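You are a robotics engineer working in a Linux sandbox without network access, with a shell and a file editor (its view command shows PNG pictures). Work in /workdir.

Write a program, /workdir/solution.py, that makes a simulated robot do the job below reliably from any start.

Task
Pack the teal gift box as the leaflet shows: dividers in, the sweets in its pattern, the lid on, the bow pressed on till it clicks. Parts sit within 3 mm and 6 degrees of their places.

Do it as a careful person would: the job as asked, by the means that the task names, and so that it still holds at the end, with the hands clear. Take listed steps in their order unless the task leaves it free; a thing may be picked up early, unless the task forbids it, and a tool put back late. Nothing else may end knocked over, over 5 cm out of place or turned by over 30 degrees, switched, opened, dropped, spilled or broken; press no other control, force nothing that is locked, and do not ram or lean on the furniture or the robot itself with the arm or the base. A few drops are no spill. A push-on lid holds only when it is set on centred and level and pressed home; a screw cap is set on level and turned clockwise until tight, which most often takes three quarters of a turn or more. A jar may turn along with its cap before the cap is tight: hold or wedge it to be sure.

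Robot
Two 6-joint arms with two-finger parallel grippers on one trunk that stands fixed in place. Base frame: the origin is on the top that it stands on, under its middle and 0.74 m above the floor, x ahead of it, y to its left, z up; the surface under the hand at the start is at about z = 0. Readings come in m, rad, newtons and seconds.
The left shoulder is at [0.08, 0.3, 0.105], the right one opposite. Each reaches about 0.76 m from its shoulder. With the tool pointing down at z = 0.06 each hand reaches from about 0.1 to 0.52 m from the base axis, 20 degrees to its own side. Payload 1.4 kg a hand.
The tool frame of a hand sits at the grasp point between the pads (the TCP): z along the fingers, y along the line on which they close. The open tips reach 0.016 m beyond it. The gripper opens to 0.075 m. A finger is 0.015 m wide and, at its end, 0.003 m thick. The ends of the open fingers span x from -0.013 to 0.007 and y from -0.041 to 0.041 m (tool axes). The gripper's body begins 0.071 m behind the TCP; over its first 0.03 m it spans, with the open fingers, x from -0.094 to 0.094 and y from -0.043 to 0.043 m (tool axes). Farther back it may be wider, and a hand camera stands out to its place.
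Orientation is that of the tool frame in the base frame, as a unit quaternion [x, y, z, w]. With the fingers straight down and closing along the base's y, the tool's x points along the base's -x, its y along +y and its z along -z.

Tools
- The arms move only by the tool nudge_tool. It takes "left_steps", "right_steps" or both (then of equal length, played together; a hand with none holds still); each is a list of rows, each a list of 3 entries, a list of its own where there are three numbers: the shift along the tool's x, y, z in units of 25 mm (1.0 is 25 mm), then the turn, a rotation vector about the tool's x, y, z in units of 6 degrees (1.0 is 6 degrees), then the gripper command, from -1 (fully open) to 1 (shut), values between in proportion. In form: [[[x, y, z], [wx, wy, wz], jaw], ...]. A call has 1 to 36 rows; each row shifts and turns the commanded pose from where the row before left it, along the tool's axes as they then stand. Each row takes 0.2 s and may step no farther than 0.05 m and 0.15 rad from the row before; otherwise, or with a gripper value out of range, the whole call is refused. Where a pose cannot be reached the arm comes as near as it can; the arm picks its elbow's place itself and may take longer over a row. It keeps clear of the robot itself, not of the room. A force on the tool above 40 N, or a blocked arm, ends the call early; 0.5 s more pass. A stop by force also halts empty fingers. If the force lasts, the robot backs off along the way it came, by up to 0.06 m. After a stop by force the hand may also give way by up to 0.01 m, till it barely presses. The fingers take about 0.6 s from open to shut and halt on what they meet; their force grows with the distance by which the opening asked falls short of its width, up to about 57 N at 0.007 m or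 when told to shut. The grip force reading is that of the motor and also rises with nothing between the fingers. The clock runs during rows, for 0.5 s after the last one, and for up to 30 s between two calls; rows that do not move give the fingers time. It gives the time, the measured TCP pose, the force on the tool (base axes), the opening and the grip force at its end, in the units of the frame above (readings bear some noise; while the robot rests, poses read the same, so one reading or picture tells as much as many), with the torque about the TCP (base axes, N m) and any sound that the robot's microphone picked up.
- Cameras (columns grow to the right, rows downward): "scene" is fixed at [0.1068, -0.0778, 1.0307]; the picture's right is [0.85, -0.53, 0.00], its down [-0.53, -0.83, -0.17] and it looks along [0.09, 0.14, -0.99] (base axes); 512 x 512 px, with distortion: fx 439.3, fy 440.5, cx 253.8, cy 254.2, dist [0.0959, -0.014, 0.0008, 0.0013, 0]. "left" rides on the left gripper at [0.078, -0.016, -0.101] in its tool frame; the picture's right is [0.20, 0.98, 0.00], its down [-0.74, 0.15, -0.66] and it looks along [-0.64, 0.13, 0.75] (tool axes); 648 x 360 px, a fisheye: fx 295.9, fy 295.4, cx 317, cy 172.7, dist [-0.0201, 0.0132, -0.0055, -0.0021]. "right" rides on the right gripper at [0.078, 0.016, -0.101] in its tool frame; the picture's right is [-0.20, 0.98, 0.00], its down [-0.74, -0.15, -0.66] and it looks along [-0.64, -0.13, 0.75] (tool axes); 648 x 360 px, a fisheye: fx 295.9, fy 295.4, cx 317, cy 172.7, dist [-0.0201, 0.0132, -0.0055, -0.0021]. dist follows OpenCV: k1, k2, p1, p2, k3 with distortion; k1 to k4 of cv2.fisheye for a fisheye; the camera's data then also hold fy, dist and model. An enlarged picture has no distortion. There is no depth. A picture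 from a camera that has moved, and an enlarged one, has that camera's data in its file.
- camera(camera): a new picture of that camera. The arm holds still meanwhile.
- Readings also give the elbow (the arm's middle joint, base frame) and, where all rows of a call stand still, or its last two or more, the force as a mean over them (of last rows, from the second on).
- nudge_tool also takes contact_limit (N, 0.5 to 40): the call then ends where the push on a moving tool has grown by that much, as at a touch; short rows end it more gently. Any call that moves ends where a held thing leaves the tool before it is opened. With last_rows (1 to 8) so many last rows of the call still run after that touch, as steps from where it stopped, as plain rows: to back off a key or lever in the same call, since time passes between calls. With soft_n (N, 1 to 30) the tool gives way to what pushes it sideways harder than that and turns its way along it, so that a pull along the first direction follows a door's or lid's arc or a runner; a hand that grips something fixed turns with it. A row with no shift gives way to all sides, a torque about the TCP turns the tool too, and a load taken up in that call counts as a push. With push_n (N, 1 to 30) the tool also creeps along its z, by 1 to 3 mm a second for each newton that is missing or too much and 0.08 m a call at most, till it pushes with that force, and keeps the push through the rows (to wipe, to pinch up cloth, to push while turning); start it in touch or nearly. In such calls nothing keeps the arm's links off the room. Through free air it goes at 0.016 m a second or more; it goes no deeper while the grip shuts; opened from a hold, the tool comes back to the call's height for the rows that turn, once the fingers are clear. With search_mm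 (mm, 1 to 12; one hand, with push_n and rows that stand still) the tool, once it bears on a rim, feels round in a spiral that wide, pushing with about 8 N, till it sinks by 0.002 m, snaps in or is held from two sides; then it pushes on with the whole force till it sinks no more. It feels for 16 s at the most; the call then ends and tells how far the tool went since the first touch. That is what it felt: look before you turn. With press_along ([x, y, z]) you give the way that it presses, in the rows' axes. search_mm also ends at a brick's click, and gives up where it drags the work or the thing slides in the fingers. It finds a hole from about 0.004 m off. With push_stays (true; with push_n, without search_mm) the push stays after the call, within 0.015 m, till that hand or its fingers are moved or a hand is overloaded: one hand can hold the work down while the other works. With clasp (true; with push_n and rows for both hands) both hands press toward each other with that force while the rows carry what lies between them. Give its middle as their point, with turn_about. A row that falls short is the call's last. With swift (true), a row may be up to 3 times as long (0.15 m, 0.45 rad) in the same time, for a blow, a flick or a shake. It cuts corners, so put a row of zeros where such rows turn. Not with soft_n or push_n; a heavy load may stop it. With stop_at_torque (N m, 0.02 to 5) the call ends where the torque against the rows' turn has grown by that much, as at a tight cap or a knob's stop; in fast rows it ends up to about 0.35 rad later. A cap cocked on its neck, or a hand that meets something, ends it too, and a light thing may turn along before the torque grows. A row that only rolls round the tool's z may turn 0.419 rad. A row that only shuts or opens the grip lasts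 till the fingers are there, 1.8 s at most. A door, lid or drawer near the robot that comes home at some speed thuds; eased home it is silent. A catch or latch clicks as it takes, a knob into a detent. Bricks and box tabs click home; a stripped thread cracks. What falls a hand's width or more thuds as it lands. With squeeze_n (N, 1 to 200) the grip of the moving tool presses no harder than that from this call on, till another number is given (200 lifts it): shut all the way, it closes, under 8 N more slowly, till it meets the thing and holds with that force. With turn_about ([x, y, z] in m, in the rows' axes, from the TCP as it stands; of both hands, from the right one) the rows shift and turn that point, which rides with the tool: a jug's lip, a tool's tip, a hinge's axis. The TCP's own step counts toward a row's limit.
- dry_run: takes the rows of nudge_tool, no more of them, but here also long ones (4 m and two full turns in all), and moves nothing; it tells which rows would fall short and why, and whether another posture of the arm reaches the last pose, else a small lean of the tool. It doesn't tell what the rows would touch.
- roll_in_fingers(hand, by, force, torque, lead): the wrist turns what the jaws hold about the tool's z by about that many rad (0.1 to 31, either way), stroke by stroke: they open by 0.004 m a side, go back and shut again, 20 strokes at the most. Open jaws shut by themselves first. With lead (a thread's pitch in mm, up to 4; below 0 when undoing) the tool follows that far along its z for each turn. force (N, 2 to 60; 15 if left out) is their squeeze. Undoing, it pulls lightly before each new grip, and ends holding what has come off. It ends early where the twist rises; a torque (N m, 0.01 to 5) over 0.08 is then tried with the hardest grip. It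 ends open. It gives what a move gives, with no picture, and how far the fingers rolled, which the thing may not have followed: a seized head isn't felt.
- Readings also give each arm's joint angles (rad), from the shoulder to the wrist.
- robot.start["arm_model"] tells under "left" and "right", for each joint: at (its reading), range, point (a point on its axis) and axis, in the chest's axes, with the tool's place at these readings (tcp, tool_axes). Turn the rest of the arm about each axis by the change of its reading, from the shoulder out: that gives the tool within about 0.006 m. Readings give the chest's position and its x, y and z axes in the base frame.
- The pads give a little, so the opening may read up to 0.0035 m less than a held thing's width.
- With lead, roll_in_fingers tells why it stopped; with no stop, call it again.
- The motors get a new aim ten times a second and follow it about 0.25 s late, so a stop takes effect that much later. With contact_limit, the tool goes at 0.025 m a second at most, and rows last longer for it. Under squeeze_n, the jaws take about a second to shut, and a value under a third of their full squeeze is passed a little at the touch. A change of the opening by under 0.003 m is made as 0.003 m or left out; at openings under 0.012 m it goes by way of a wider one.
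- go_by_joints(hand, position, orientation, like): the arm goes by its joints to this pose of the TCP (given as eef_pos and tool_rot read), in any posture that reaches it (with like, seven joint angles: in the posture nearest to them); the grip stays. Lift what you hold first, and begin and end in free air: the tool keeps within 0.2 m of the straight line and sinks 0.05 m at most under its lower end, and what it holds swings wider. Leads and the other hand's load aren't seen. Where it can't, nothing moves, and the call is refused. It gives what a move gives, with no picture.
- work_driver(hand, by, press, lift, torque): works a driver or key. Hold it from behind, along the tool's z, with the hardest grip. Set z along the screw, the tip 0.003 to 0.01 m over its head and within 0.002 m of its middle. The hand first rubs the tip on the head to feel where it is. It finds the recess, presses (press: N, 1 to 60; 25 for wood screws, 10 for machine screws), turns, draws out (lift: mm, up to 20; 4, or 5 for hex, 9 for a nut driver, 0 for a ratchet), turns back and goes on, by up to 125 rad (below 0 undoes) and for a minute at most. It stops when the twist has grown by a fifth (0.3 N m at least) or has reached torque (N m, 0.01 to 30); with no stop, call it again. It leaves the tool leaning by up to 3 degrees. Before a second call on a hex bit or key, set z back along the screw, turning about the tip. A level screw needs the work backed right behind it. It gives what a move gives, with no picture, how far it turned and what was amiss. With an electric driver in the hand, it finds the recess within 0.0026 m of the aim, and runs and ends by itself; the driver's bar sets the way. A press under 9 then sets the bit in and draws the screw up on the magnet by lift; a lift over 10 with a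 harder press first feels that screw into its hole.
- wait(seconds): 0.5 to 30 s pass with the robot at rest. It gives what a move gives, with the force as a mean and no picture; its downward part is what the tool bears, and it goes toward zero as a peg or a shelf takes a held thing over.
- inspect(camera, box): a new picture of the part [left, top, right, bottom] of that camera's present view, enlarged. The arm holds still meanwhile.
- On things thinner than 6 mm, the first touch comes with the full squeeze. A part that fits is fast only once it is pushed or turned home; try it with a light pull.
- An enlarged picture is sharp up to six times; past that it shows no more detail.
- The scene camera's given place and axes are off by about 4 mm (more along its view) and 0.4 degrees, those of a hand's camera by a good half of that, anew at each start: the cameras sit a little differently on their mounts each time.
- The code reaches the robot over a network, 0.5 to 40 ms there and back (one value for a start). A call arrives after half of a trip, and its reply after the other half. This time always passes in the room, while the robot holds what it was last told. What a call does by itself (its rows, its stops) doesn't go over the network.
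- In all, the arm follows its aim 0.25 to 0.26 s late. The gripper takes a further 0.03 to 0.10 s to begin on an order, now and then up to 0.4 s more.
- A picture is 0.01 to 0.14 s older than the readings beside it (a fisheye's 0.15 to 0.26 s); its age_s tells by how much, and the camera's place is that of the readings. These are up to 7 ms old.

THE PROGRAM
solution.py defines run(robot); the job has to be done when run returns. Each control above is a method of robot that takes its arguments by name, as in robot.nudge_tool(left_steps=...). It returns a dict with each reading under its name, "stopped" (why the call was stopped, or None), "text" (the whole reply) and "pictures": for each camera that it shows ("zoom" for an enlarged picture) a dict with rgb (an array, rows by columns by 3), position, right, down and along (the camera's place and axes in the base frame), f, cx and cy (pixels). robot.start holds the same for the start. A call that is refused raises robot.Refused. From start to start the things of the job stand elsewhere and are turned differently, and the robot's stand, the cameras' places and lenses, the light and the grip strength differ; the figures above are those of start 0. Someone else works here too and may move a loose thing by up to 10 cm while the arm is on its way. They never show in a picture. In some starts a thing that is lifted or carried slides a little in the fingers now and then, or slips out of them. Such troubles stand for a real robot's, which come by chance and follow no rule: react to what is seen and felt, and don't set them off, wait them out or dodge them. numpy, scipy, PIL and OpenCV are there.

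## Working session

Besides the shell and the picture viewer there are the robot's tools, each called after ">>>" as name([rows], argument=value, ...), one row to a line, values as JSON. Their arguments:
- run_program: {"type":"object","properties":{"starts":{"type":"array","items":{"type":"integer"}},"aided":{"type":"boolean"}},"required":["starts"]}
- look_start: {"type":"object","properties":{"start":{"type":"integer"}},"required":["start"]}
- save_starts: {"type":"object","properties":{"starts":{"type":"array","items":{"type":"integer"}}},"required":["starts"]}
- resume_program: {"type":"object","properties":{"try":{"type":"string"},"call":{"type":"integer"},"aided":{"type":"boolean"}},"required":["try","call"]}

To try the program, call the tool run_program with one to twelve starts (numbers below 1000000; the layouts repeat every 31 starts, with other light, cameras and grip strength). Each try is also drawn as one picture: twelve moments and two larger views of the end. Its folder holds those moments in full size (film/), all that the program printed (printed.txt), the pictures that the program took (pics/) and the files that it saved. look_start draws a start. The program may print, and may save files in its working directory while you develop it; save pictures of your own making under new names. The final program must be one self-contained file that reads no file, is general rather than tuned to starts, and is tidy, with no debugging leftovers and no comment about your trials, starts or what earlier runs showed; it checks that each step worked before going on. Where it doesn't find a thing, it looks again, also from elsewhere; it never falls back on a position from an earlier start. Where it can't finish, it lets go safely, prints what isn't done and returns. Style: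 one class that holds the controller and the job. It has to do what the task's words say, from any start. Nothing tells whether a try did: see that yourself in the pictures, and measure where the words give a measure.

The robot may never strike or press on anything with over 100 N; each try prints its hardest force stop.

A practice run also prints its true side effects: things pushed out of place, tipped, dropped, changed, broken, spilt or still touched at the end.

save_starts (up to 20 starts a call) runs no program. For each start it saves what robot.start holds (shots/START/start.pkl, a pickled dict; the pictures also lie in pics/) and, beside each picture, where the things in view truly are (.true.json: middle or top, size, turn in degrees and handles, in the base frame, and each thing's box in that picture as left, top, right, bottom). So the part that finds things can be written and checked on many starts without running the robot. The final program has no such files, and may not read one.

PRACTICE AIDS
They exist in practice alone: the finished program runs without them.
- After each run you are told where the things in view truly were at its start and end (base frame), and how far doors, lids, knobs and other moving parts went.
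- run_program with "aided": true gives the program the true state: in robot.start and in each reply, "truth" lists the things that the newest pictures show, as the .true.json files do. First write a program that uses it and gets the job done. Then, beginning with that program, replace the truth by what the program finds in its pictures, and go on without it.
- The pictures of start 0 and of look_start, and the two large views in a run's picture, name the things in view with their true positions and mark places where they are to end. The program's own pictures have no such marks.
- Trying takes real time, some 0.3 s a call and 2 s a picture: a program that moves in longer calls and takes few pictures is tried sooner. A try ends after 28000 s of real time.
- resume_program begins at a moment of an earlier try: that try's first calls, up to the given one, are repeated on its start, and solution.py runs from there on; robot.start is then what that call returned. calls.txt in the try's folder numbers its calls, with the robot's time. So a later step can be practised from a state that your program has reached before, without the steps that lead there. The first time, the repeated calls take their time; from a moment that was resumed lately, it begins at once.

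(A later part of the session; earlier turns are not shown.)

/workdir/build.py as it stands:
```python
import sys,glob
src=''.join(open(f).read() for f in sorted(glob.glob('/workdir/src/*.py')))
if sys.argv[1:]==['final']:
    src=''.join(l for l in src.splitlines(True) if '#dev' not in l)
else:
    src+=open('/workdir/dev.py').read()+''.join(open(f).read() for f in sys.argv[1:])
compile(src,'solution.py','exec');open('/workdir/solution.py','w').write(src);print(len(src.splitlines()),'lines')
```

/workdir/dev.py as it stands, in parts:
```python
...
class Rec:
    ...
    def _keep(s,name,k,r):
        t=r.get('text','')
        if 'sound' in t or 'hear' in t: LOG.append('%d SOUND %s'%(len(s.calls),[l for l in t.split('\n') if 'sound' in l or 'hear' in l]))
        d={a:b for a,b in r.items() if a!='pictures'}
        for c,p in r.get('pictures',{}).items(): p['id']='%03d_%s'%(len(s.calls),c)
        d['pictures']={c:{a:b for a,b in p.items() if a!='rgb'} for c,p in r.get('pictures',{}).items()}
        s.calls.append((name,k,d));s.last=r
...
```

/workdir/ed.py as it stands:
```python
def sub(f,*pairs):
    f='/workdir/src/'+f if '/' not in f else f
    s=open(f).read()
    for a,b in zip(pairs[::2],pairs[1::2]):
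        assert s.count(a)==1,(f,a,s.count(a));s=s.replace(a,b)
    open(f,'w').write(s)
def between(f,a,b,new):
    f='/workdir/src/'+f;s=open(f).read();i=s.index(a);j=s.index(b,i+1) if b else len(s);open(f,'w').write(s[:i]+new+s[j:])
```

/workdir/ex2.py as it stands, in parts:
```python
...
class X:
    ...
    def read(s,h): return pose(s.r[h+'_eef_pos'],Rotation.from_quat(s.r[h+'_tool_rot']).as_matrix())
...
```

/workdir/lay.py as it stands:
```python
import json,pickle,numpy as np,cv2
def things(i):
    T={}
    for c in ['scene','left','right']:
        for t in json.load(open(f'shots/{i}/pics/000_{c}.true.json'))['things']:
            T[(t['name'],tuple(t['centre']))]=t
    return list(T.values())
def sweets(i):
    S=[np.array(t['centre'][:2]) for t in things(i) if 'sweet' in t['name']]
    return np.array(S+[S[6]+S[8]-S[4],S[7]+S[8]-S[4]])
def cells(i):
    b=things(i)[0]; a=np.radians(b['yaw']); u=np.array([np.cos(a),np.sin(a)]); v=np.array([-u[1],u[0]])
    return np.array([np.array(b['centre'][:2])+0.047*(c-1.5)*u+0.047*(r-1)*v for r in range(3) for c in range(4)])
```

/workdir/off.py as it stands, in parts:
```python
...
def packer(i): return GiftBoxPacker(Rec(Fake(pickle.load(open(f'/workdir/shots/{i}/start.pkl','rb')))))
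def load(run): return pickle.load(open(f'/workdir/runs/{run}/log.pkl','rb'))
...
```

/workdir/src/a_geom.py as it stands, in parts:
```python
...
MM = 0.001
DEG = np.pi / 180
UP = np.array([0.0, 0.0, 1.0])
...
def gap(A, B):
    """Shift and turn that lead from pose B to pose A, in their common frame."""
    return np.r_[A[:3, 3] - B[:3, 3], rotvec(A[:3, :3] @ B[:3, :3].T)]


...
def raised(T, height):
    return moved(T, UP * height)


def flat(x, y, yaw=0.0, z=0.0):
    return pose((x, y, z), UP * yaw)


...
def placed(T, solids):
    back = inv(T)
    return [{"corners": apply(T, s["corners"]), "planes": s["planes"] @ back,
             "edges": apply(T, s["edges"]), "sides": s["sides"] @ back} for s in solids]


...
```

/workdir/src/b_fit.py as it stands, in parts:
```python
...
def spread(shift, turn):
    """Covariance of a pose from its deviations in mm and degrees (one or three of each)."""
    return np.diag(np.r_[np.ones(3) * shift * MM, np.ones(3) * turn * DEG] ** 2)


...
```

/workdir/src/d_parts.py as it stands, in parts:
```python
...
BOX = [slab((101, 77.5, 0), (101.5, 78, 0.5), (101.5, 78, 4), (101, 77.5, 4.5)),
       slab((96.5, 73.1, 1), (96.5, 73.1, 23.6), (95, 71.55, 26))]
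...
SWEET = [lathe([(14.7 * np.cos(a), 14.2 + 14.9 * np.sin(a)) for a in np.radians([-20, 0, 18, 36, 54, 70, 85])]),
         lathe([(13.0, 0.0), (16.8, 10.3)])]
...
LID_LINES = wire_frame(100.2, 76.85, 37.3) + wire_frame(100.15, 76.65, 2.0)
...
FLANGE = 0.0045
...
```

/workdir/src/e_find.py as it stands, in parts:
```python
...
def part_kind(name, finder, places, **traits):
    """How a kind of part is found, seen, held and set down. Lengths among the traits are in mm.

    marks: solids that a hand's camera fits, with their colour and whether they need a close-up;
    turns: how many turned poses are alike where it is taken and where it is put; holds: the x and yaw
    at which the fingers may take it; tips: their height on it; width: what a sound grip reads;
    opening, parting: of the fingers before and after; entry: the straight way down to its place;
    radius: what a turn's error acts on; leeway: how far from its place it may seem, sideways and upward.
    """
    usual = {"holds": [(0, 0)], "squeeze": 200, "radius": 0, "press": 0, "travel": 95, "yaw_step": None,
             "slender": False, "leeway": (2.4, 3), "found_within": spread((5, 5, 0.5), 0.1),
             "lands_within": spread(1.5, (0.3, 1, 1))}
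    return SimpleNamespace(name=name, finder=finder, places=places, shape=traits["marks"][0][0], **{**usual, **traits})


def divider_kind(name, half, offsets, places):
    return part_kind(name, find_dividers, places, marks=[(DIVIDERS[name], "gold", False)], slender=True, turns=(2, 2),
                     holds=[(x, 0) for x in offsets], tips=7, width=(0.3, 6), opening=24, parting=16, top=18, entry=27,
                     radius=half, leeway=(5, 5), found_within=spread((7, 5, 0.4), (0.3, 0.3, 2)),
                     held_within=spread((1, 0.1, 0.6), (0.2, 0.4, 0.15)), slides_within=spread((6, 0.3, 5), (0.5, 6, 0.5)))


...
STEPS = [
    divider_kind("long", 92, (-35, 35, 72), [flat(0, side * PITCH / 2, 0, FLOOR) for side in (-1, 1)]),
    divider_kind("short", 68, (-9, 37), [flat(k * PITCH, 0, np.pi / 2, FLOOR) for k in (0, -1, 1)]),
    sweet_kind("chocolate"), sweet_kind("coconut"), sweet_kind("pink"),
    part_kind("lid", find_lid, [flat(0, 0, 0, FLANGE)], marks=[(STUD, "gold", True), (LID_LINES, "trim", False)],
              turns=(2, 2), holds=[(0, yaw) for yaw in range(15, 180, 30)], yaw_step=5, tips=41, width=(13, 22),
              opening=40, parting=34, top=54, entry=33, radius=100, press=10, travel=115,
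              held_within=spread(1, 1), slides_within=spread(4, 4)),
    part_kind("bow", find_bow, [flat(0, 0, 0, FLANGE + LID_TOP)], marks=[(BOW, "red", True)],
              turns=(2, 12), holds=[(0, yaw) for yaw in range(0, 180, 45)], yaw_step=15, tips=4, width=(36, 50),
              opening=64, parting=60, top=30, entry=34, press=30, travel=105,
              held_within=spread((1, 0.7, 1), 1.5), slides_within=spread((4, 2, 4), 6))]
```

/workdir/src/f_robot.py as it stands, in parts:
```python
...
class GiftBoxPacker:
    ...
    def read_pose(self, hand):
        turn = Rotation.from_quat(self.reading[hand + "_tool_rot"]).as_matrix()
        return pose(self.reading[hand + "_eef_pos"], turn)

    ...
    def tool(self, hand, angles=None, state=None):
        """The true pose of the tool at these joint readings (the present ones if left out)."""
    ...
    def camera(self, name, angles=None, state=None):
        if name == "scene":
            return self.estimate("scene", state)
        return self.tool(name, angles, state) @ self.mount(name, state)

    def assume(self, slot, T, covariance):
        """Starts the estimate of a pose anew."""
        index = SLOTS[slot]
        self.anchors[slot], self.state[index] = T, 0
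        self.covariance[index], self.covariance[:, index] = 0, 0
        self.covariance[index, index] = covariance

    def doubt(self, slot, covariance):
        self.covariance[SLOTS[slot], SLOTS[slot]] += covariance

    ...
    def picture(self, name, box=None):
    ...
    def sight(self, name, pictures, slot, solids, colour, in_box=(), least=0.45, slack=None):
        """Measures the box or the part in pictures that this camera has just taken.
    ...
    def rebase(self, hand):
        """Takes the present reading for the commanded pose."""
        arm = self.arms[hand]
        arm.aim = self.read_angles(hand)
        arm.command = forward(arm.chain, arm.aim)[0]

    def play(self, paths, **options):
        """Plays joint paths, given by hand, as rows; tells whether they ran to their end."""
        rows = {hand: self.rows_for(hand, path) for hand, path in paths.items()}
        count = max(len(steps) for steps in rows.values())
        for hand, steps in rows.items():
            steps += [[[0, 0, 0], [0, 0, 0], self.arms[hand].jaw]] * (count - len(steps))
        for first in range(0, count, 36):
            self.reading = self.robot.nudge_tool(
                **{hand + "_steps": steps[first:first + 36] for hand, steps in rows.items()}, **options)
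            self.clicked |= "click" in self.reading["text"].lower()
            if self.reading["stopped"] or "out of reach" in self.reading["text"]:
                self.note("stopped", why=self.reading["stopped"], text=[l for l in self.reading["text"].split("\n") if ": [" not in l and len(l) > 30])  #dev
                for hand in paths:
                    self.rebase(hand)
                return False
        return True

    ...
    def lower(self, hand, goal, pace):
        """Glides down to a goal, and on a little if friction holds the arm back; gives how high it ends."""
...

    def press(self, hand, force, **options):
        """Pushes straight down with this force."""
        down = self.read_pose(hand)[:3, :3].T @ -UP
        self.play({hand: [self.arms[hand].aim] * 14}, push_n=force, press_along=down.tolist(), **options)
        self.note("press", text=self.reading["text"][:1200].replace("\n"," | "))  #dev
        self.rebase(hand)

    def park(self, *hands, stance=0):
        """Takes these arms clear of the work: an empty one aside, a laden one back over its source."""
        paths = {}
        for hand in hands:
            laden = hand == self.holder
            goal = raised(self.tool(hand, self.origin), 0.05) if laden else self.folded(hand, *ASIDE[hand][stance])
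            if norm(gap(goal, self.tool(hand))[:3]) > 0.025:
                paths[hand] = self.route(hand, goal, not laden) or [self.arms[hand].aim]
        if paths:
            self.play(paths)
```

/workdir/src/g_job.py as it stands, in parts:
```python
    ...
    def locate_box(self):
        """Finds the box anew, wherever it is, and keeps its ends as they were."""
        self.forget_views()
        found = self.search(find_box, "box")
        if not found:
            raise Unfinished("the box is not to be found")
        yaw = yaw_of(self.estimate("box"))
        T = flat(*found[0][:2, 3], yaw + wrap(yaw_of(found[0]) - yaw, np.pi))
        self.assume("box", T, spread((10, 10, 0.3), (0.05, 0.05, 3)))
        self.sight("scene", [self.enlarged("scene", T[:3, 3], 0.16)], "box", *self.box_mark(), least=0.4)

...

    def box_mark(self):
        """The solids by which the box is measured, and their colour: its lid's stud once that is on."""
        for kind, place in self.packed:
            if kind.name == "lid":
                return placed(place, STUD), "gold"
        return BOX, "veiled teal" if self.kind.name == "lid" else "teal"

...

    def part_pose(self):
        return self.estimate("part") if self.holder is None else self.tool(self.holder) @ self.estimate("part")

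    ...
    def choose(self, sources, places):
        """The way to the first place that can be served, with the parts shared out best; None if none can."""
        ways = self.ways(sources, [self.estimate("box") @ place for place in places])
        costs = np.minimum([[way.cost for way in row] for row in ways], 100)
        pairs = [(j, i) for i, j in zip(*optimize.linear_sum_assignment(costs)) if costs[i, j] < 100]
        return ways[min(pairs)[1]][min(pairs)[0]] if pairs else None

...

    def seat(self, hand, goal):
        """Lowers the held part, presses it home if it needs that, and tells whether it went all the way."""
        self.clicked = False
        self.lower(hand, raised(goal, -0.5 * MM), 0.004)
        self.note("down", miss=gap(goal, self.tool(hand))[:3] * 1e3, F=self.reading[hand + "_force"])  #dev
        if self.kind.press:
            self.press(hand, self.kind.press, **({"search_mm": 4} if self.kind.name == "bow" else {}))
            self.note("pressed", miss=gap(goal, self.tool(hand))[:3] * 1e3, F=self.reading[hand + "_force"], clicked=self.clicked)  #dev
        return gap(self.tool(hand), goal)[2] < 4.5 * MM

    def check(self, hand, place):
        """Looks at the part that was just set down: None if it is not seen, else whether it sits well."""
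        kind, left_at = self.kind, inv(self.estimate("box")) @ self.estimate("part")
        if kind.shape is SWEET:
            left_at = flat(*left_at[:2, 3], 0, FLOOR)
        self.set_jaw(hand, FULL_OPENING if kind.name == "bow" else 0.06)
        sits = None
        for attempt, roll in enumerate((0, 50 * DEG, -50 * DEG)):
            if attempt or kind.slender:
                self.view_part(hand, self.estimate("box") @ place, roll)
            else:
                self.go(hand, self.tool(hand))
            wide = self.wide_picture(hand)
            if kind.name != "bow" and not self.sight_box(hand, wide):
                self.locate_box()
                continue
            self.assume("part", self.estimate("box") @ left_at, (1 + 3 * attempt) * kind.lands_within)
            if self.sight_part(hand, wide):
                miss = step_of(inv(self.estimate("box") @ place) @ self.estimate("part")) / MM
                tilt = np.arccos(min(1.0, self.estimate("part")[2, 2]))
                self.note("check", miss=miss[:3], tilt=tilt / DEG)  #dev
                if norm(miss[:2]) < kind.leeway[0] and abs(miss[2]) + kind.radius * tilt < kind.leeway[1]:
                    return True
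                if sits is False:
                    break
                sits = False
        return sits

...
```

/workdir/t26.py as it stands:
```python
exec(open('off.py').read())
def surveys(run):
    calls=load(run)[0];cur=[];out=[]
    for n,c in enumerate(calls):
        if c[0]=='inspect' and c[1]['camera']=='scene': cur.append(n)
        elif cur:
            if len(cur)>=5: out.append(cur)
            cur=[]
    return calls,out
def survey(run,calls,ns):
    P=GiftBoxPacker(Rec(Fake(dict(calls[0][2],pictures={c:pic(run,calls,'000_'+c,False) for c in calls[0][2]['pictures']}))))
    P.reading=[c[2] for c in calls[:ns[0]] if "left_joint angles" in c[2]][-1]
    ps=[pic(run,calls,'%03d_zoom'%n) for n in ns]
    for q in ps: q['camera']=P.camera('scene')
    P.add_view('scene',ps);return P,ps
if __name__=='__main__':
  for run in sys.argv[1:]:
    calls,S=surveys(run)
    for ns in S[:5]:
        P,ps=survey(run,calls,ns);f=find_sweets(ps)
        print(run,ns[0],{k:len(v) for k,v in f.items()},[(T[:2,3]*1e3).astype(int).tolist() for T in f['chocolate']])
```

View /workdir/v/a.jpg

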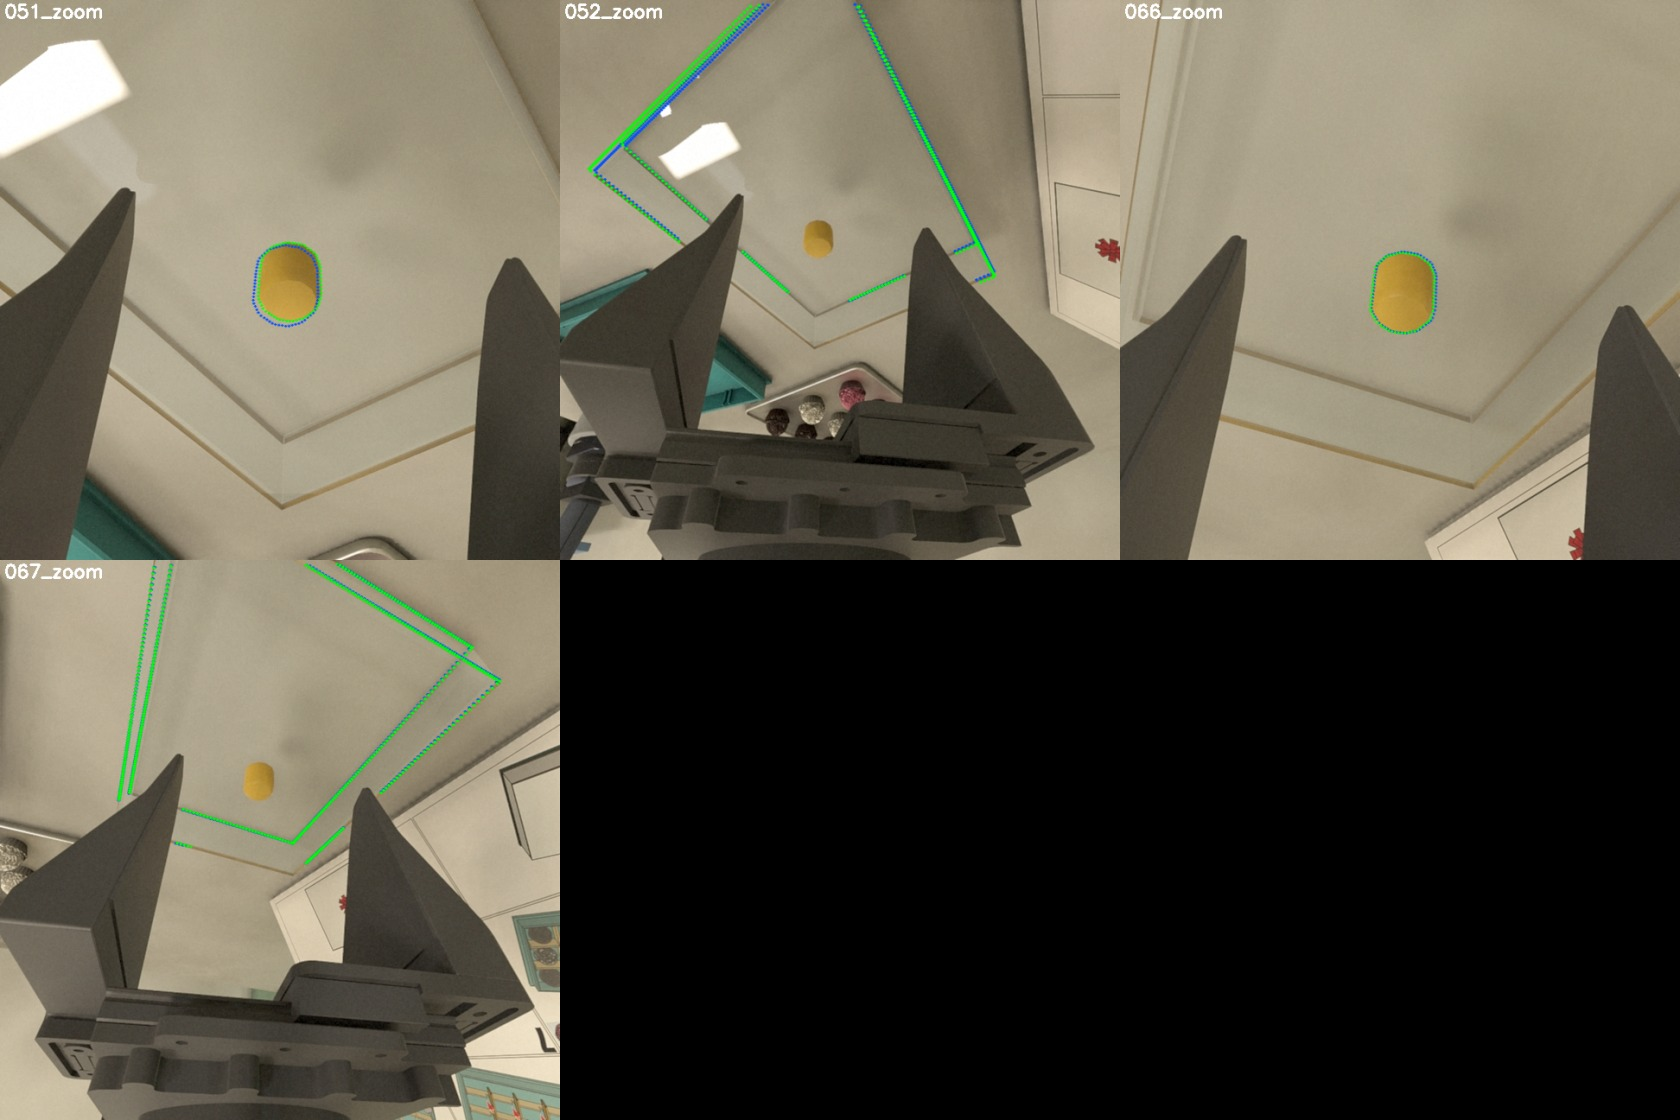

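```bash
cd /workdir; cat > p1.py <<'E'
from ed import *
between('g_job.py','    def box_mark(','    def part_pose(','''    def lid_is_on(self):
        return any(kind.name == "lid" for kind, _ in self.packed)

    def teal(self):
        """The box's colour, which is paler where it may be seen through the lid."""
        return "veiled teal" if self.kind.name in ("lid", "bow") else "teal"

    def sight_box(self, hand, wide):
        """Measures the box, which may have been nudged since the last look; by its lid once that is on."""
        self.doubt("box", spread((0.2, 0.2, 0), (0, 0, 0.1)))
        slack = spread((6, 6, 0), (0, 0, 3))
        if self.lid_is_on():
            return self.sight(hand, [wide], "box", placed(flat(0, 0, 0, FLANGE), LID_LINES), "trim", (), 0.45, slack)
        sweets = [s for kind, place in self.packed if kind.shape is SWEET for s in placed(place, SWEET)]
        return self.sight(hand, [self.picture(hand), wide], "box", BOX, self.teal(), sweets, 0.5, slack)

''')
sub('g_job.py','"box", *self.box_mark(), least=0.4)','"box", BOX, self.teal(), least=0.4)',
'if kind.name != "bow" and not self.sight_box(hand, wide):','if not self.sight_box(hand, wide):')
between('g_job.py','    def seat(','    def check(','''    def seat(self, hand, goal):
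        """Lowers the held part, presses it home if it needs that, and tells whether it went all the way."""
        self.clicked = False
        height = self.lower(hand, raised(goal, -0.5 * MM), 0.004)
        self.note("down", miss=gap(goal, self.tool(hand))[:3] * 1e3, F=self.reading[hand + "_force"])  #dev
        for force in self.kind.presses:
            if height < 7 * MM and not self.clicked:
                self.press(hand, force)
                self.note("pressed", miss=gap(goal, self.tool(hand))[:3] * 1e3, F=self.reading[hand + "_force"][2], clicked=self.clicked)  #dev
        return self.clicked if self.kind.name == "bow" else gap(self.tool(hand), goal)[2] < 4.5 * MM

''')
between('f_robot.py','    def press(','    def park(','''    def press(self, hand, force):
        """Pushes straight down with this force."""
        down = self.read_pose(hand)[:3, :3].T @ -UP
        self.play({hand: [self.arms[hand].aim] * 10}, push_n=force, press_along=down.tolist())
        self.rebase(hand)

''')
sub('f_robot.py','''self.clicked |= "click" in self.reading["text"].lower()''','''self.clicked |= any(sound in str(self.reading.get("heard")) for sound in ("snap", "click"))''')
sub('e_find.py','"press": 0,','"presses": (),','press=10,','presses=(10,),','press=30,','presses=(12, 17, 23, 30),','turns=(2, 12)','turns=(2, 2)')
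sub('/workdir/dev.py',"if 'sound' in t or 'hear' in t:","if 'heard' in t:","[l for l in t.split('\\n') if 'sound' in l or 'hear' in l]","r.get('heard','?? '+t[t.index('heard'):][:40])")
E
python p1.py; python build.py; grep -n "def survey" -A12 t26.py | head -40; python - <<'E'
exec(open('/workdir/off.py').read())
c=load('021_start46')[0]
print([k for x in c for k in x[2] if 'hear' in k])
E
```

```text
1615 lines
2:def surveys(run):
3-    calls=load(run)[0];cur=[];out=[]
4-    for n,c in enumerate(calls):
5-        if c[0]=='inspect' and c[1]['camera']=='scene': cur.append(n)
6-        elif cur:
7-            if len(cur)>=5: out.append(cur)
8-            cur=[]
9-    return calls,out
10:def survey(run,calls,ns):
11-    P=GiftBoxPacker(Rec(Fake(dict(calls[0][2],pictures={c:pic(run,calls,'000_'+c,False) for c in calls[0][2]['pictures']}))))
12-    P.reading=[c[2] for c in calls[:ns[0]] if "left_joint angles" in c[2]][-1]
13-    ps=[pic(run,calls,'%03d_zoom'%n) for n in ns]
14-    for q in ps: q['camera']=P.camera('scene')
15-    P.add_view('scene',ps);return P,ps
16-if __name__=='__main__':
17-  for run in sys.argv[1:]:
18-    calls,S=surveys(run)
19-    for ns in S[:5]:
20-        P,ps=survey(run,calls,ns);f=find_sweets(ps)
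21-        print(run,ns[0],{k:len(v) for k,v in f.items()},[(T[:2,3]*1e3).astype(int).tolist() for T in f['chocolate']])
[]
```

```bash
cd /workdir; cat > p1.py <<'E'
from ed import *
sub('f_robot.py','sound in str(self.reading.get("heard"))','sound in self.reading["text"]')
E
python p1.py; python build.py; cat > t30.py <<'E'
exec(open('off.py').read());exec(open('lay.py').read())
rng=np.random.default_rng(0)
for i in range(31):
    p=packer(i);T=things(i);b=T[0];p.assume('box',flat(*b['centre'][:2],b['yaw']*DEG),spread(1,1))
    q=dict(p.robot.start['pictures']['scene']);q['camera']=p.camera('scene');line=''
    for kind in STEPS[-2:]:
        p.kind=kind;f=kind.finder([q])[kind.name]
        if not f: line+=' %s ?'%kind.name;continue
        line+=' %s %s'%(kind.name,(f[0][:2,3]*1e3).astype(int))
        for yaw in ((b['yaw']-15,b['yaw']+15) if kind.name=='lid' else (0,45,90,135)):
            w=p.choose([f[0]@flat(0,0,yaw*DEG)],kind.places);line+=' XXX' if w is None else ' %s%.1f'%(w.hand[0],w.cost)
    print(i,line,flush=True)
E
python t30.py
```

```text
1615 lines
0  lid [407 132] l0.8 l0.8 bow [414 340] l0.1 l0.1 l0.1 l0.0
1  lid [460  -5] r1.3 l1.3 bow [325  -2] l0.1 l0.1 l0.1 l0.1
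2  lid [422  27] l1.1 l1.1 bow [165 241] l0.7 l1.4 l1.4 l0.7
3  lid [467   9] r1.2 l1.3 bow ?
4  lid [469 199] l0.8 l0.8 bow ?
5  lid [486 -19] r1.2 r1.3 bow ?
6  lid [451 -34] r1.0 r1.1 bow [519 183] l0.6 l0.6 l0.6 l0.5
7  lid [436  61] l1.0 l1.0 bow [393 248] l0.1 l0.1 l0.1 l0.0
8  lid [474  15] r1.3 l1.3 bow [52 83] l0.5 l0.4 l0.4 l0.4
9  lid [430  67] l0.9 l0.8 bow ?
10  lid [449 212] l0.9 l0.9 bow [471 372] l0.2 l0.3 l0.3 l0.3
11  lid [471 -70] r1.0 r1.1 bow [101  71] r0.2 r0.3 r0.2 r0.3
12  lid [471 205] l0.8 l0.8 bow [564 472] l0.8 l0.8 l0.8 l0.9
13  lid [468 -57] r1.1 r1.1 bow [107 124] l0.3 l0.4 l0.3 r0.3
14  lid [148 461] l0.7 l0.6 bow ?
15  lid ? bow ?
16  lid [444 -26] r1.1 r1.1 bow [134 213] r1.3 r1.2 r1.2 r1.3
17  lid [468 117] l1.1 l1.0 bow [462 326] l0.1 l0.1 l0.1 l0.1
18  lid ? bow [487 518] l0.6 l0.7 l0.7 l0.7
19  lid ? bow [449 545] l0.4 l0.4 l0.3 l0.4
20  lid [478  93] l1.1 l1.1 bow [181 351] l0.7 l1.5 l1.5 l0.7
21  lid [406 -44] r0.8 r0.9 bow [498 150] l0.3 l0.4 l0.4 l0.3
22  lid [ 460 -116] r0.9 r0.9 bow ?
23  lid [464 -12] r1.3 l1.3 bow [406 248] l0.2 l0.2 l0.2 l0.1
24  lid [410 193] l0.8 l0.8 bow [398 470] l0.0 l0.1 l0.1 l0.1
25  lid [467  89] l1.1 l1.0 bow [138 134] l0.1 l0.1 l0.0 l0.1
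26  lid [463 -15] r1.3 l1.3 bow [381 191] l0.2 l0.3 l0.2 l0.2
27  lid [427  83] l0.9 l0.8 bow ?
28  lid [199 116] l0.8 l0.8 bow [418 186] l0.3 l0.3 l0.3 l0.4
29  lid [407  46] l0.9 l0.8 bow [444 221] l0.1 l0.1 l0.1 l0.1
30  lid [476 161] l0.8 l0.8 bow [484 419] l0.3 l0.3 l0.3 l0.2
```

>>> run_program(starts=[62,63,64,66,72,74,76,80], aided=true)

```text
start 62: the program ran to its end; ended at 436 s after 228 calls; force stops 0; side effects: none; picture: runs/023_start62/film.png
truly, at the start (base frame, m): teal gift box middle [0.16, 0.069, 0.013], turned 81.0 degrees; long divider middle [0.168, 0.349, 0.017], turned -69.0 degrees; long divider middle [0.201, 0.362, 0.017], turned -69.0 degrees; short divider middle [0.234, 0.375, 0.017], turned -69.0 degrees; short divider middle [0.266, 0.387, 0.017], turned -69.0 degrees; short divider middle [0.299, 0.4, 0.017], turned -69.0 degrees; chocolate sweet middle [0.179, -0.108, 0.019], turned -86.0 degrees; chocolate sweet middle [0.183, -0.168, 0.019], turned -49.0 degrees; chocolate sweet middle [0.187, -0.228, 0.019], turned -12.0 degrees; chocolate sweet middle [0.192, -0.288, 0.019], turned 25.0 degrees; coconut sweet middle [0.239, -0.104, 0.019], turned -49.0 degrees; coconut sweet middle [0.243, -0.164, 0.019], turned -12.0 degrees; coconut sweet middle [0.247, -0.223, 0.019], turned 25.0 degrees; coconut sweet middle [0.252, -0.283, 0.019], turned 62.0 degrees; pink sweet middle [0.299, -0.099, 0.019], turned -12.0 degrees; pink sweet middle [0.303, -0.159, 0.019], turned 25.0 degrees
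truly, at the end (base frame, m): teal gift box middle [0.16, 0.068, 0.013], turned 81.0 degrees; long divider middle [0.168, 0.349, 0.017], turned -69.0 degrees; long divider middle [0.183, 0.065, 0.014], turned 81.0 degrees; short divider middle [0.233, 0.374, 0.017], turned -69.0 degrees; short divider middle [0.266, 0.387, 0.017], turned -69.0 degrees; short divider middle [0.298, 0.4, 0.017], turned -69.0 degrees; chocolate sweet middle [0.179, -0.108, 0.019], turned -86.0 degrees; chocolate sweet middle [0.183, -0.168, 0.019], turned -49.0 degrees; chocolate sweet middle [0.187, -0.228, 0.019], turned -12.0 degrees; chocolate sweet middle [0.192, -0.288, 0.019], turned 25.0 degrees; coconut sweet middle [0.239, -0.104, 0.019], turned -49.0 degrees; coconut sweet middle [0.243, -0.164, 0.019], turned -12.0 degrees; coconut sweet middle [0.247, -0.223, 0.019], turned 25.0 degrees; coconut sweet middle [0.252, -0.283, 0.019], turned 62.0 degrees; pink sweet middle [0.299, -0.099, 0.019], turned -12.0 degrees; pink sweet middle [0.303, -0.159, 0.019], turned 25.0 degrees
(places)} of the {kind.name} parts could not be placed")
<run_path>.Unfinished: 1 of the long parts could not be placed

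real 497 s cpu 26

start 63: the program ran to its end; ended at 722 s after 381 calls; force stops 0; side effects: none; picture: runs/023_start63/film.png
truly, at the start (base frame, m): teal gift box middle [0.172, 0.081, 0.013], turned -95.0 degrees; long divider middle [0.325, 0.253, 0.017], turned -78.0 degrees; long divider middle [0.36, 0.26, 0.017], turned -78.0 degrees; short divider middle [0.394, 0.267, 0.017], turned -78.0 degrees; short divider middle [0.428, 0.275, 0.017], turned -78.0 degrees; short divider middle [0.462, 0.282, 0.017], turned -78.0 degrees; chocolate sweet middle [0.188, -0.205, 0.019], turned -82.0 degrees; chocolate sweet middle [0.197, -0.265, 0.019], turned -45.0 degrees; chocolate sweet middle [0.205, -0.324, 0.019], turned -8.0 degrees; chocolate sweet middle [0.214, -0.384, 0.019], turned 29.0 degrees; coconut sweet middle [0.248, -0.197, 0.019], turned -45.0 degrees; coconut sweet middle [0.256, -0.256, 0.019], turned -8.0 degrees; coconut sweet middle [0.265, -0.316, 0.019], turned 29.0 degrees; coconut sweet middle [0.273, -0.375, 0.019], turned 66.0 degrees; pink sweet middle [0.307, -0.188, 0.019], turned -8.0 degrees; pink sweet middle [0.315, -0.248, 0.019], turned 29.0 degrees
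truly, at the end (base frame, m): teal gift box middle [0.172, 0.079, 0.013], turned -94.0 degrees; long divider middle [0.196, 0.077, 0.014], turned -94.0 degrees; long divider middle [0.149, 0.081, 0.014], turned -94.0 degrees; short divider middle [0.175, 0.126, 0.014], turned -4.0 degrees; short divider middle [0.172, 0.079, 0.014], turned -4.0 degrees; short divider middle [0.169, 0.032, 0.014], turned 176.0 degrees; chocolate sweet middle [0.188, -0.205, 0.019], turned -82.0 degrees; chocolate sweet middle [0.196, -0.267, 0.019], turned -45.0 degrees; chocolate sweet middle [0.13, 0.15, 0.02], turned 122.0 degrees; chocolate sweet middle [0.12, 0.012, 0.02], turned 130.0 degrees; coconut sweet middle [0.248, -0.197, 0.019], turned -45.0 degrees; coconut sweet middle [0.256, -0.256, 0.019], turned -8.0 degrees; coconut sweet middle [0.265, -0.316, 0.019], turned 29.0 degrees; coconut sweet middle [0.273, -0.375, 0.019], turned 66.0 degrees; pink sweet middle [0.307, -0.188, 0.019], turned -8.0 degrees; pink sweet middle [0.315, -0.248, 0.019], turned 29.0 degrees
es)} of the {kind.name} parts could not be placed")
<run_path>.Unfinished: 2 of the chocolate parts could not be placed

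real 863 s cpu 64

start 64: the program ran to its end; ended at 1774 s after 1013 calls; force stops 0; side effects: none; picture: runs/023_start64/film.png
truly, at the start (base frame, m): teal gift box middle [0.213, 0.071, 0.013], turned -168.0 degrees; long divider middle [0.32, 0.321, 0.017], turned -87.0 degrees; long divider middle [0.355, 0.323, 0.017], turned -87.0 degrees; short divider middle [0.39, 0.325, 0.017], turned -87.0 degrees; short divider middle [0.424, 0.327, 0.017], turned -87.0 degrees; short divider middle [0.459, 0.329, 0.017], turned -87.0 degrees; chocolate sweet middle [0.314, -0.169, 0.019], turned -80.0 degrees; chocolate sweet middle [0.324, -0.228, 0.019], turned -43.0 degrees; chocolate sweet middle [0.335, -0.287, 0.019], turned -6.0 degrees; chocolate sweet middle [0.345, -0.346, 0.019], turned 31.0 degrees; coconut sweet middle [0.373, -0.159, 0.019], turned -43.0 degrees; coconut sweet middle [0.384, -0.218, 0.019], turned -6.0 degrees; coconut sweet middle [0.394, -0.277, 0.019], turned 31.0 degrees; coconut sweet middle [0.404, -0.336, 0.019], turned 68.0 degrees; pink sweet middle [0.432, -0.148, 0.019], turned -6.0 degrees; pink sweet middle [0.443, -0.208, 0.019], turned 31.0 degrees
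truly, at the end (base frame, m): teal gift box middle [0.281, 0.292, 0.013], turned -122.0 degrees; long divider middle [0.301, 0.279, 0.014], turned -122.0 degrees; long divider middle [0.261, 0.304, 0.014], turned -122.0 degrees; short divider middle [0.257, 0.251, 0.014], turned 148.0 degrees; short divider middle [0.281, 0.291, 0.014], turned 148.0 degrees; short divider middle [0.306, 0.331, 0.014], turned -32.0 degrees; chocolate sweet middle [0.285, 0.205, 0.02], turned 9.0 degrees; chocolate sweet middle [0.278, 0.373, 0.02], turned 45.0 degrees; chocolate sweet middle [0.204, 0.255, 0.02], turned 37.0 degrees; chocolate sweet middle [0.358, 0.325, 0.02], turned 59.0 degrees; coconut sweet middle [0.245, 0.228, 0.02], turned 42.0 degrees; coconut sweet middle [0.319, 0.349, 0.02], turned 82.0 degrees; coconut sweet middle [0.232, 0.294, 0.02], turned 149.0 degrees; coconut sweet middle [0.334, 0.284, 0.02], turned 172.0 degrees; pink sweet middle [0.295, 0.309, 0.02], turned 79.0 degrees; pink sweet middle [0.27, 0.269, 0.02], turned 89.0 degrees
real 2527 s cpu 136

start 66: the program ran to its end; ended at 1761 s after 934 calls; force stops 0; side effects: none; picture: runs/023_start66/film.png
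truly, at the start (base frame, m): teal gift box middle [0.249, 0.219, 0.013], turned 133.0 degrees; long divider middle [0.143, 0.488, 0.017], turned -98.0 degrees; long divider middle [0.177, 0.484, 0.017], turned -98.0 degrees; short divider middle [0.212, 0.479, 0.017], turned -98.0 degrees; short divider middle [0.247, 0.474, 0.017], turned -98.0 degrees; short divider middle [0.281, 0.469, 0.017], turned -98.0 degrees; chocolate sweet middle [0.193, 0.005, 0.019], turned -88.0 degrees; chocolate sweet middle [0.196, -0.055, 0.019], turned -51.0 degrees; chocolate sweet middle [0.198, -0.115, 0.019], turned -14.0 degrees; chocolate sweet middle [0.201, -0.175, 0.019], turned 23.0 degrees; coconut sweet middle [0.253, 0.007, 0.019], turned -51.0 degrees; coconut sweet middle [0.256, -0.053, 0.019], turned -14.0 degrees; coconut sweet middle [0.258, -0.113, 0.019], turned 23.0 degrees; coconut sweet middle [0.261, -0.173, 0.019], turned 60.0 degrees; pink sweet middle [0.313, 0.009, 0.019], turned -14.0 degrees; pink sweet middle [0.316, -0.051, 0.019], turned 23.0 degrees
truly, at the end (base frame, m): teal gift box middle [0.256, 0.21, 0.013], turned 135.0 degrees; long divider middle [0.273, 0.227, 0.014], turned 135.0 degrees; long divider middle [0.24, 0.193, 0.014], turned 135.0 degrees; short divider middle [0.223, 0.243, 0.014], turned -135.0 degrees; short divider middle [0.29, 0.177, 0.014], turned -135.0 degrees; short divider middle [0.256, 0.21, 0.014], turned -135.0 degrees; chocolate sweet middle [0.238, 0.294, 0.02], turned 3.0 degrees; chocolate sweet middle [0.17, 0.227, 0.02], turned 100.0 degrees; chocolate sweet middle [0.337, 0.194, 0.02], turned 46.0 degrees; chocolate sweet middle [0.272, 0.127, 0.02], turned 106.0 degrees; coconut sweet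 middle [0.272, 0.26, 0.02], turned 10.0 degrees; coconut sweet middle [0.205, 0.26, 0.02], turned 2.0 degrees; coconut sweet middle [0.24, 0.161, 0.02], turned 56.0 degrees; coconut sweet middle [0.304, 0.161, 0.02], turned 105.0 degrees; pink sweet middle [0.239, 0.227, 0.02], turned 63.0 degrees; pink sweet middle [0.274, 0.193, 0.02], turned 54.0 degrees
real 2445 s cpu 165

start 72: the program ran to its end; ended at 1663 s after 796 calls; force stops 0; side effects: none; picture: runs/023_start72/film.png
truly, at the start (base frame, m): teal gift box middle [0.208, 0.238, 0.013], turned -93.0 degrees; long divider middle [0.204, 0.467, 0.017], turned -64.0 degrees; long divider middle [0.236, 0.482, 0.017], turned -64.0 degrees; short divider middle [0.267, 0.498, 0.017], turned -64.0 degrees; short divider middle [0.299, 0.513, 0.017], turned -64.0 degrees; short divider middle [0.33, 0.528, 0.017], turned -64.0 degrees; chocolate sweet middle [0.185, 0.005, 0.019], turned -100.0 degrees; chocolate sweet middle [0.174, -0.054, 0.019], turned -63.0 degrees; chocolate sweet middle [0.163, -0.113, 0.019], turned -26.0 degrees; chocolate sweet middle [0.152, -0.172, 0.019], turned 11.0 degrees; coconut sweet middle [0.244, -0.005, 0.019], turned -63.0 degrees; coconut sweet middle [0.233, -0.064, 0.019], turned -26.0 degrees; coconut sweet middle [0.222, -0.123, 0.019], turned 11.0 degrees; coconut sweet middle [0.211, -0.182, 0.019], turned 48.0 degrees; pink sweet middle [0.303, -0.016, 0.019], turned -26.0 degrees; pink sweet middle [0.292, -0.075, 0.019], turned 11.0 degrees
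truly, at the end (base frame, m): teal gift box middle [0.211, 0.174, 0.013], turned -93.0 degrees; long divider middle [0.188, 0.176, 0.014], turned 87.0 degrees; long divider middle [0.235, 0.173, 0.014], turned 87.0 degrees; short divider middle [0.214, 0.221, 0.014], turned 177.0 degrees; short divider middle [0.211, 0.174, 0.014], turned 177.0 degrees; short divider middle [0.209, 0.127, 0.014], turned 177.0 degrees; chocolate sweet middle [0.256, 0.102, 0.02], turned -73.0 degrees; chocolate sweet middle [0.168, 0.246, 0.02], turned 98.0 degrees; chocolate sweet middle [0.261, 0.242, 0.02], turned 41.0 degrees; chocolate sweet middle [0.163, 0.107, 0.02], turned 144.0 degrees; coconut sweet middle [0.163, 0.154, 0.02], turned -51.0 degrees; coconut sweet middle [0.215, 0.245, 0.02], turned 119.0 degrees; coconut sweet middle [0.259, 0.196, 0.02], turned 26.0 degrees; coconut sweet middle [0.208, 0.104, 0.02], turned 105.0 degrees; pink sweet middle [0.212, 0.198, 0.02], turned 13.0 degrees; pink sweet middle [0.165, 0.199, 0.02], turned 68.0 degrees
real 2125 s cpu 132

start 74: the program ran to its end; ended at 953 s after 442 calls; force stops 0; side effects: none; picture: runs/023_start74/film.png
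truly, at the start (base frame, m): teal gift box middle [0.25, 0.24, 0.013], turned -50.0 degrees; long divider middle [0.134, 0.475, 0.017], turned -70.0 degrees; long divider middle [0.167, 0.487, 0.017], turned -70.0 degrees; short divider middle [0.2, 0.499, 0.017], turned -70.0 degrees; short divider middle [0.233, 0.511, 0.017], turned -70.0 degrees; short divider middle [0.266, 0.523, 0.017], turned -70.0 degrees; chocolate sweet middle [0.298, 0.039, 0.019], turned -101.0 degrees; chocolate sweet middle [0.287, -0.02, 0.019], turned -64.0 degrees; chocolate sweet middle [0.275, -0.079, 0.019], turned -27.0 degrees; chocolate sweet middle [0.263, -0.137, 0.019], turned 10.0 degrees; coconut sweet middle [0.357, 0.028, 0.019], turned -64.0 degrees; coconut sweet middle [0.345, -0.031, 0.019], turned -27.0 degrees; coconut sweet middle [0.334, -0.09, 0.019], turned 10.0 degrees; coconut sweet middle [0.322, -0.149, 0.019], turned 47.0 degrees; pink sweet middle [0.416, 0.016, 0.019], turned -27.0 degrees; pink sweet middle [0.404, -0.043, 0.019], turned 10.0 degrees
truly, at the end (base frame, m): teal gift box middle [0.249, 0.239, 0.013], turned -50.0 degrees; long divider middle [0.231, 0.224, 0.014], turned 130.0 degrees; long divider middle [0.267, 0.254, 0.014], turned 130.0 degrees; short divider middle [0.219, 0.275, 0.014], turned -140.0 degrees; short divider middle [0.249, 0.239, 0.014], turned -140.0 degrees; short divider middle [0.279, 0.203, 0.014], turned -140.0 degrees; chocolate sweet middle [0.298, 0.038, 0.019], turned -93.0 degrees; chocolate sweet middle [0.24, 0.323, 0.02], turned -85.0 degrees; chocolate sweet middle [0.33, 0.215, 0.02], turned -20.0 degrees; chocolate sweet middle [0.265, -0.139, 0.019], turned 1.0 degrees; coconut sweet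 middle [0.357, 0.027, 0.019], turned -64.0 degrees; coconut sweet middle [0.345, -0.031, 0.019], turned -27.0 degrees; coconut sweet middle [0.334, -0.09, 0.019], turned 10.0 degrees; coconut sweet middle [0.322, -0.149, 0.019], turned 47.0 degrees; pink sweet middle [0.416, 0.016, 0.019], turned -27.0 degrees; pink sweet middle [0.404, -0.043, 0.019], turned 10.0 degrees
es)} of the {kind.name} parts could not be placed")
<run_path>.Unfinished: 2 of the chocolate parts could not be placed

real 1080 s cpu 88

start 76: the program ran to its end; ended at 1143 s after 626 calls; force stops 0; side effects: none; picture: runs/023_start76/film.png
truly, at the start (base frame, m): teal gift box middle [0.279, 0.274, 0.013], turned -92.0 degrees; long divider middle [0.117, 0.506, 0.017], turned -90.0 degrees; long divider middle [0.152, 0.506, 0.017], turned -90.0 degrees; short divider middle [0.187, 0.506, 0.017], turned -90.0 degrees; short divider middle [0.222, 0.506, 0.017], turned -90.0 degrees; short divider middle [0.257, 0.506, 0.017], turned -90.0 degrees; chocolate sweet middle [0.186, 0.093, 0.019], turned -95.0 degrees; chocolate sweet middle [0.181, 0.033, 0.019], turned -58.0 degrees; chocolate sweet middle [0.175, -0.026, 0.019], turned -21.0 degrees; chocolate sweet middle [0.17, -0.086, 0.019], turned 16.0 degrees; coconut sweet middle [0.246, 0.088, 0.019], turned -58.0 degrees; coconut sweet middle [0.24, 0.028, 0.019], turned -21.0 degrees; coconut sweet middle [0.235, -0.032, 0.019], turned 16.0 degrees; coconut sweet middle [0.23, -0.092, 0.019], turned 53.0 degrees; pink sweet middle [0.305, 0.082, 0.019], turned -21.0 degrees; pink sweet middle [0.3, 0.023, 0.019], turned 16.0 degrees
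truly, at the end (base frame, m): teal gift box middle [0.274, 0.291, 0.013], turned -95.0 degrees; long divider middle [0.251, 0.293, 0.014], turned 85.0 degrees; long divider middle [0.298, 0.289, 0.014], turned 84.0 degrees; short divider middle [0.274, 0.29, 0.014], turned 175.0 degrees; short divider middle [0.27, 0.244, 0.014], turned 175.0 degrees; short divider middle [0.279, 0.337, 0.014], turned 175.0 degrees; chocolate sweet middle [0.32, 0.22, 0.02], turned -80.0 degrees; chocolate sweet middle [0.328, 0.355, 0.02], turned 52.0 degrees; chocolate sweet middle [0.178, -0.018, 0.019], turned -31.0 degrees; chocolate sweet middle [0.17, -0.086, 0.019], turned 16.0 degrees; coconut sweet middle [0.246, 0.088, 0.019], turned -58.0 degrees; coconut sweet middle [0.24, 0.028, 0.019], turned -21.0 degrees; coconut sweet middle [0.235, -0.032, 0.019], turned 16.0 degrees; coconut sweet middle [0.23, -0.092, 0.019], turned 53.0 degrees; pink sweet middle [0.305, 0.082, 0.019], turned -21.0 degrees; pink sweet middle [0.3, 0.023, 0.019], turned 16.0 degrees
es)} of the {kind.name} parts could not be placed")
<run_path>.Unfinished: 3 of the chocolate parts could not be placed

real 1571 s cpu 102

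start 80: the program ran to its end; ended at 978 s after 445 calls; force stops 0; side effects: none; picture: runs/023_start80/film.png
truly, at the start (base frame, m): teal gift box middle [0.238, 0.276, 0.013], turned -172.0 degrees; long divider middle [0.097, 0.547, 0.017], turned -95.0 degrees; long divider middle [0.132, 0.544, 0.017], turned -95.0 degrees; short divider middle [0.166, 0.541, 0.017], turned -95.0 degrees; short divider middle [0.201, 0.539, 0.017], turned -95.0 degrees; short divider middle [0.236, 0.536, 0.017], turned -95.0 degrees; chocolate sweet middle [0.281, 0.053, 0.019], turned -71.0 degrees; chocolate sweet middle [0.3, -0.004, 0.019], turned -34.0 degrees; chocolate sweet middle [0.32, -0.061, 0.019], turned 3.0 degrees; chocolate sweet middle [0.339, -0.117, 0.019], turned 40.0 degrees; coconut sweet middle [0.337, 0.072, 0.019], turned -34.0 degrees; coconut sweet middle [0.357, 0.016, 0.019], turned 3.0 degrees; coconut sweet middle [0.376, -0.041, 0.019], turned 40.0 degrees; coconut sweet middle [0.396, -0.098, 0.019], turned 77.0 degrees; pink sweet middle [0.394, 0.092, 0.019], turned 3.0 degrees; pink sweet middle [0.414, 0.035, 0.019], turned 40.0 degrees
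truly, at the end (base frame, m): teal gift box middle [0.239, 0.277, 0.013], turned -172.0 degrees; long divider middle [0.242, 0.254, 0.014], turned -172.0 degrees; long divider middle [0.235, 0.3, 0.014], turned -172.0 degrees; short divider middle [0.239, 0.277, 0.014], turned 98.0 degrees; short divider middle [0.285, 0.284, 0.014], turned 98.0 degrees; short divider middle [0.192, 0.27, 0.014], turned 98.0 degrees; chocolate sweet middle [0.276, 0.056, 0.019], turned -76.0 degrees; chocolate sweet middle [0.161, 0.312, 0.02], turned 128.0 degrees; chocolate sweet middle [0.32, -0.061, 0.019], turned 3.0 degrees; chocolate sweet middle [0.301, 0.334, 0.02], turned 109.0 degrees; coconut sweet middle [0.337, 0.072, 0.019], turned -34.0 degrees; coconut sweet middle [0.357, 0.016, 0.019], turned 3.0 degrees; coconut sweet middle [0.376, -0.041, 0.019], turned 40.0 degrees; coconut sweet middle [0.396, -0.098, 0.019], turned 77.0 degrees; pink sweet middle [0.394, 0.092, 0.019], turned 3.0 degrees; pink sweet middle [0.414, 0.035, 0.019], turned 40.0 degrees
es)} of the {kind.name} parts could not be placed")
<run_path>.Unfinished: 2 of the chocolate parts could not be placed

real 1071 s cpu 94
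```

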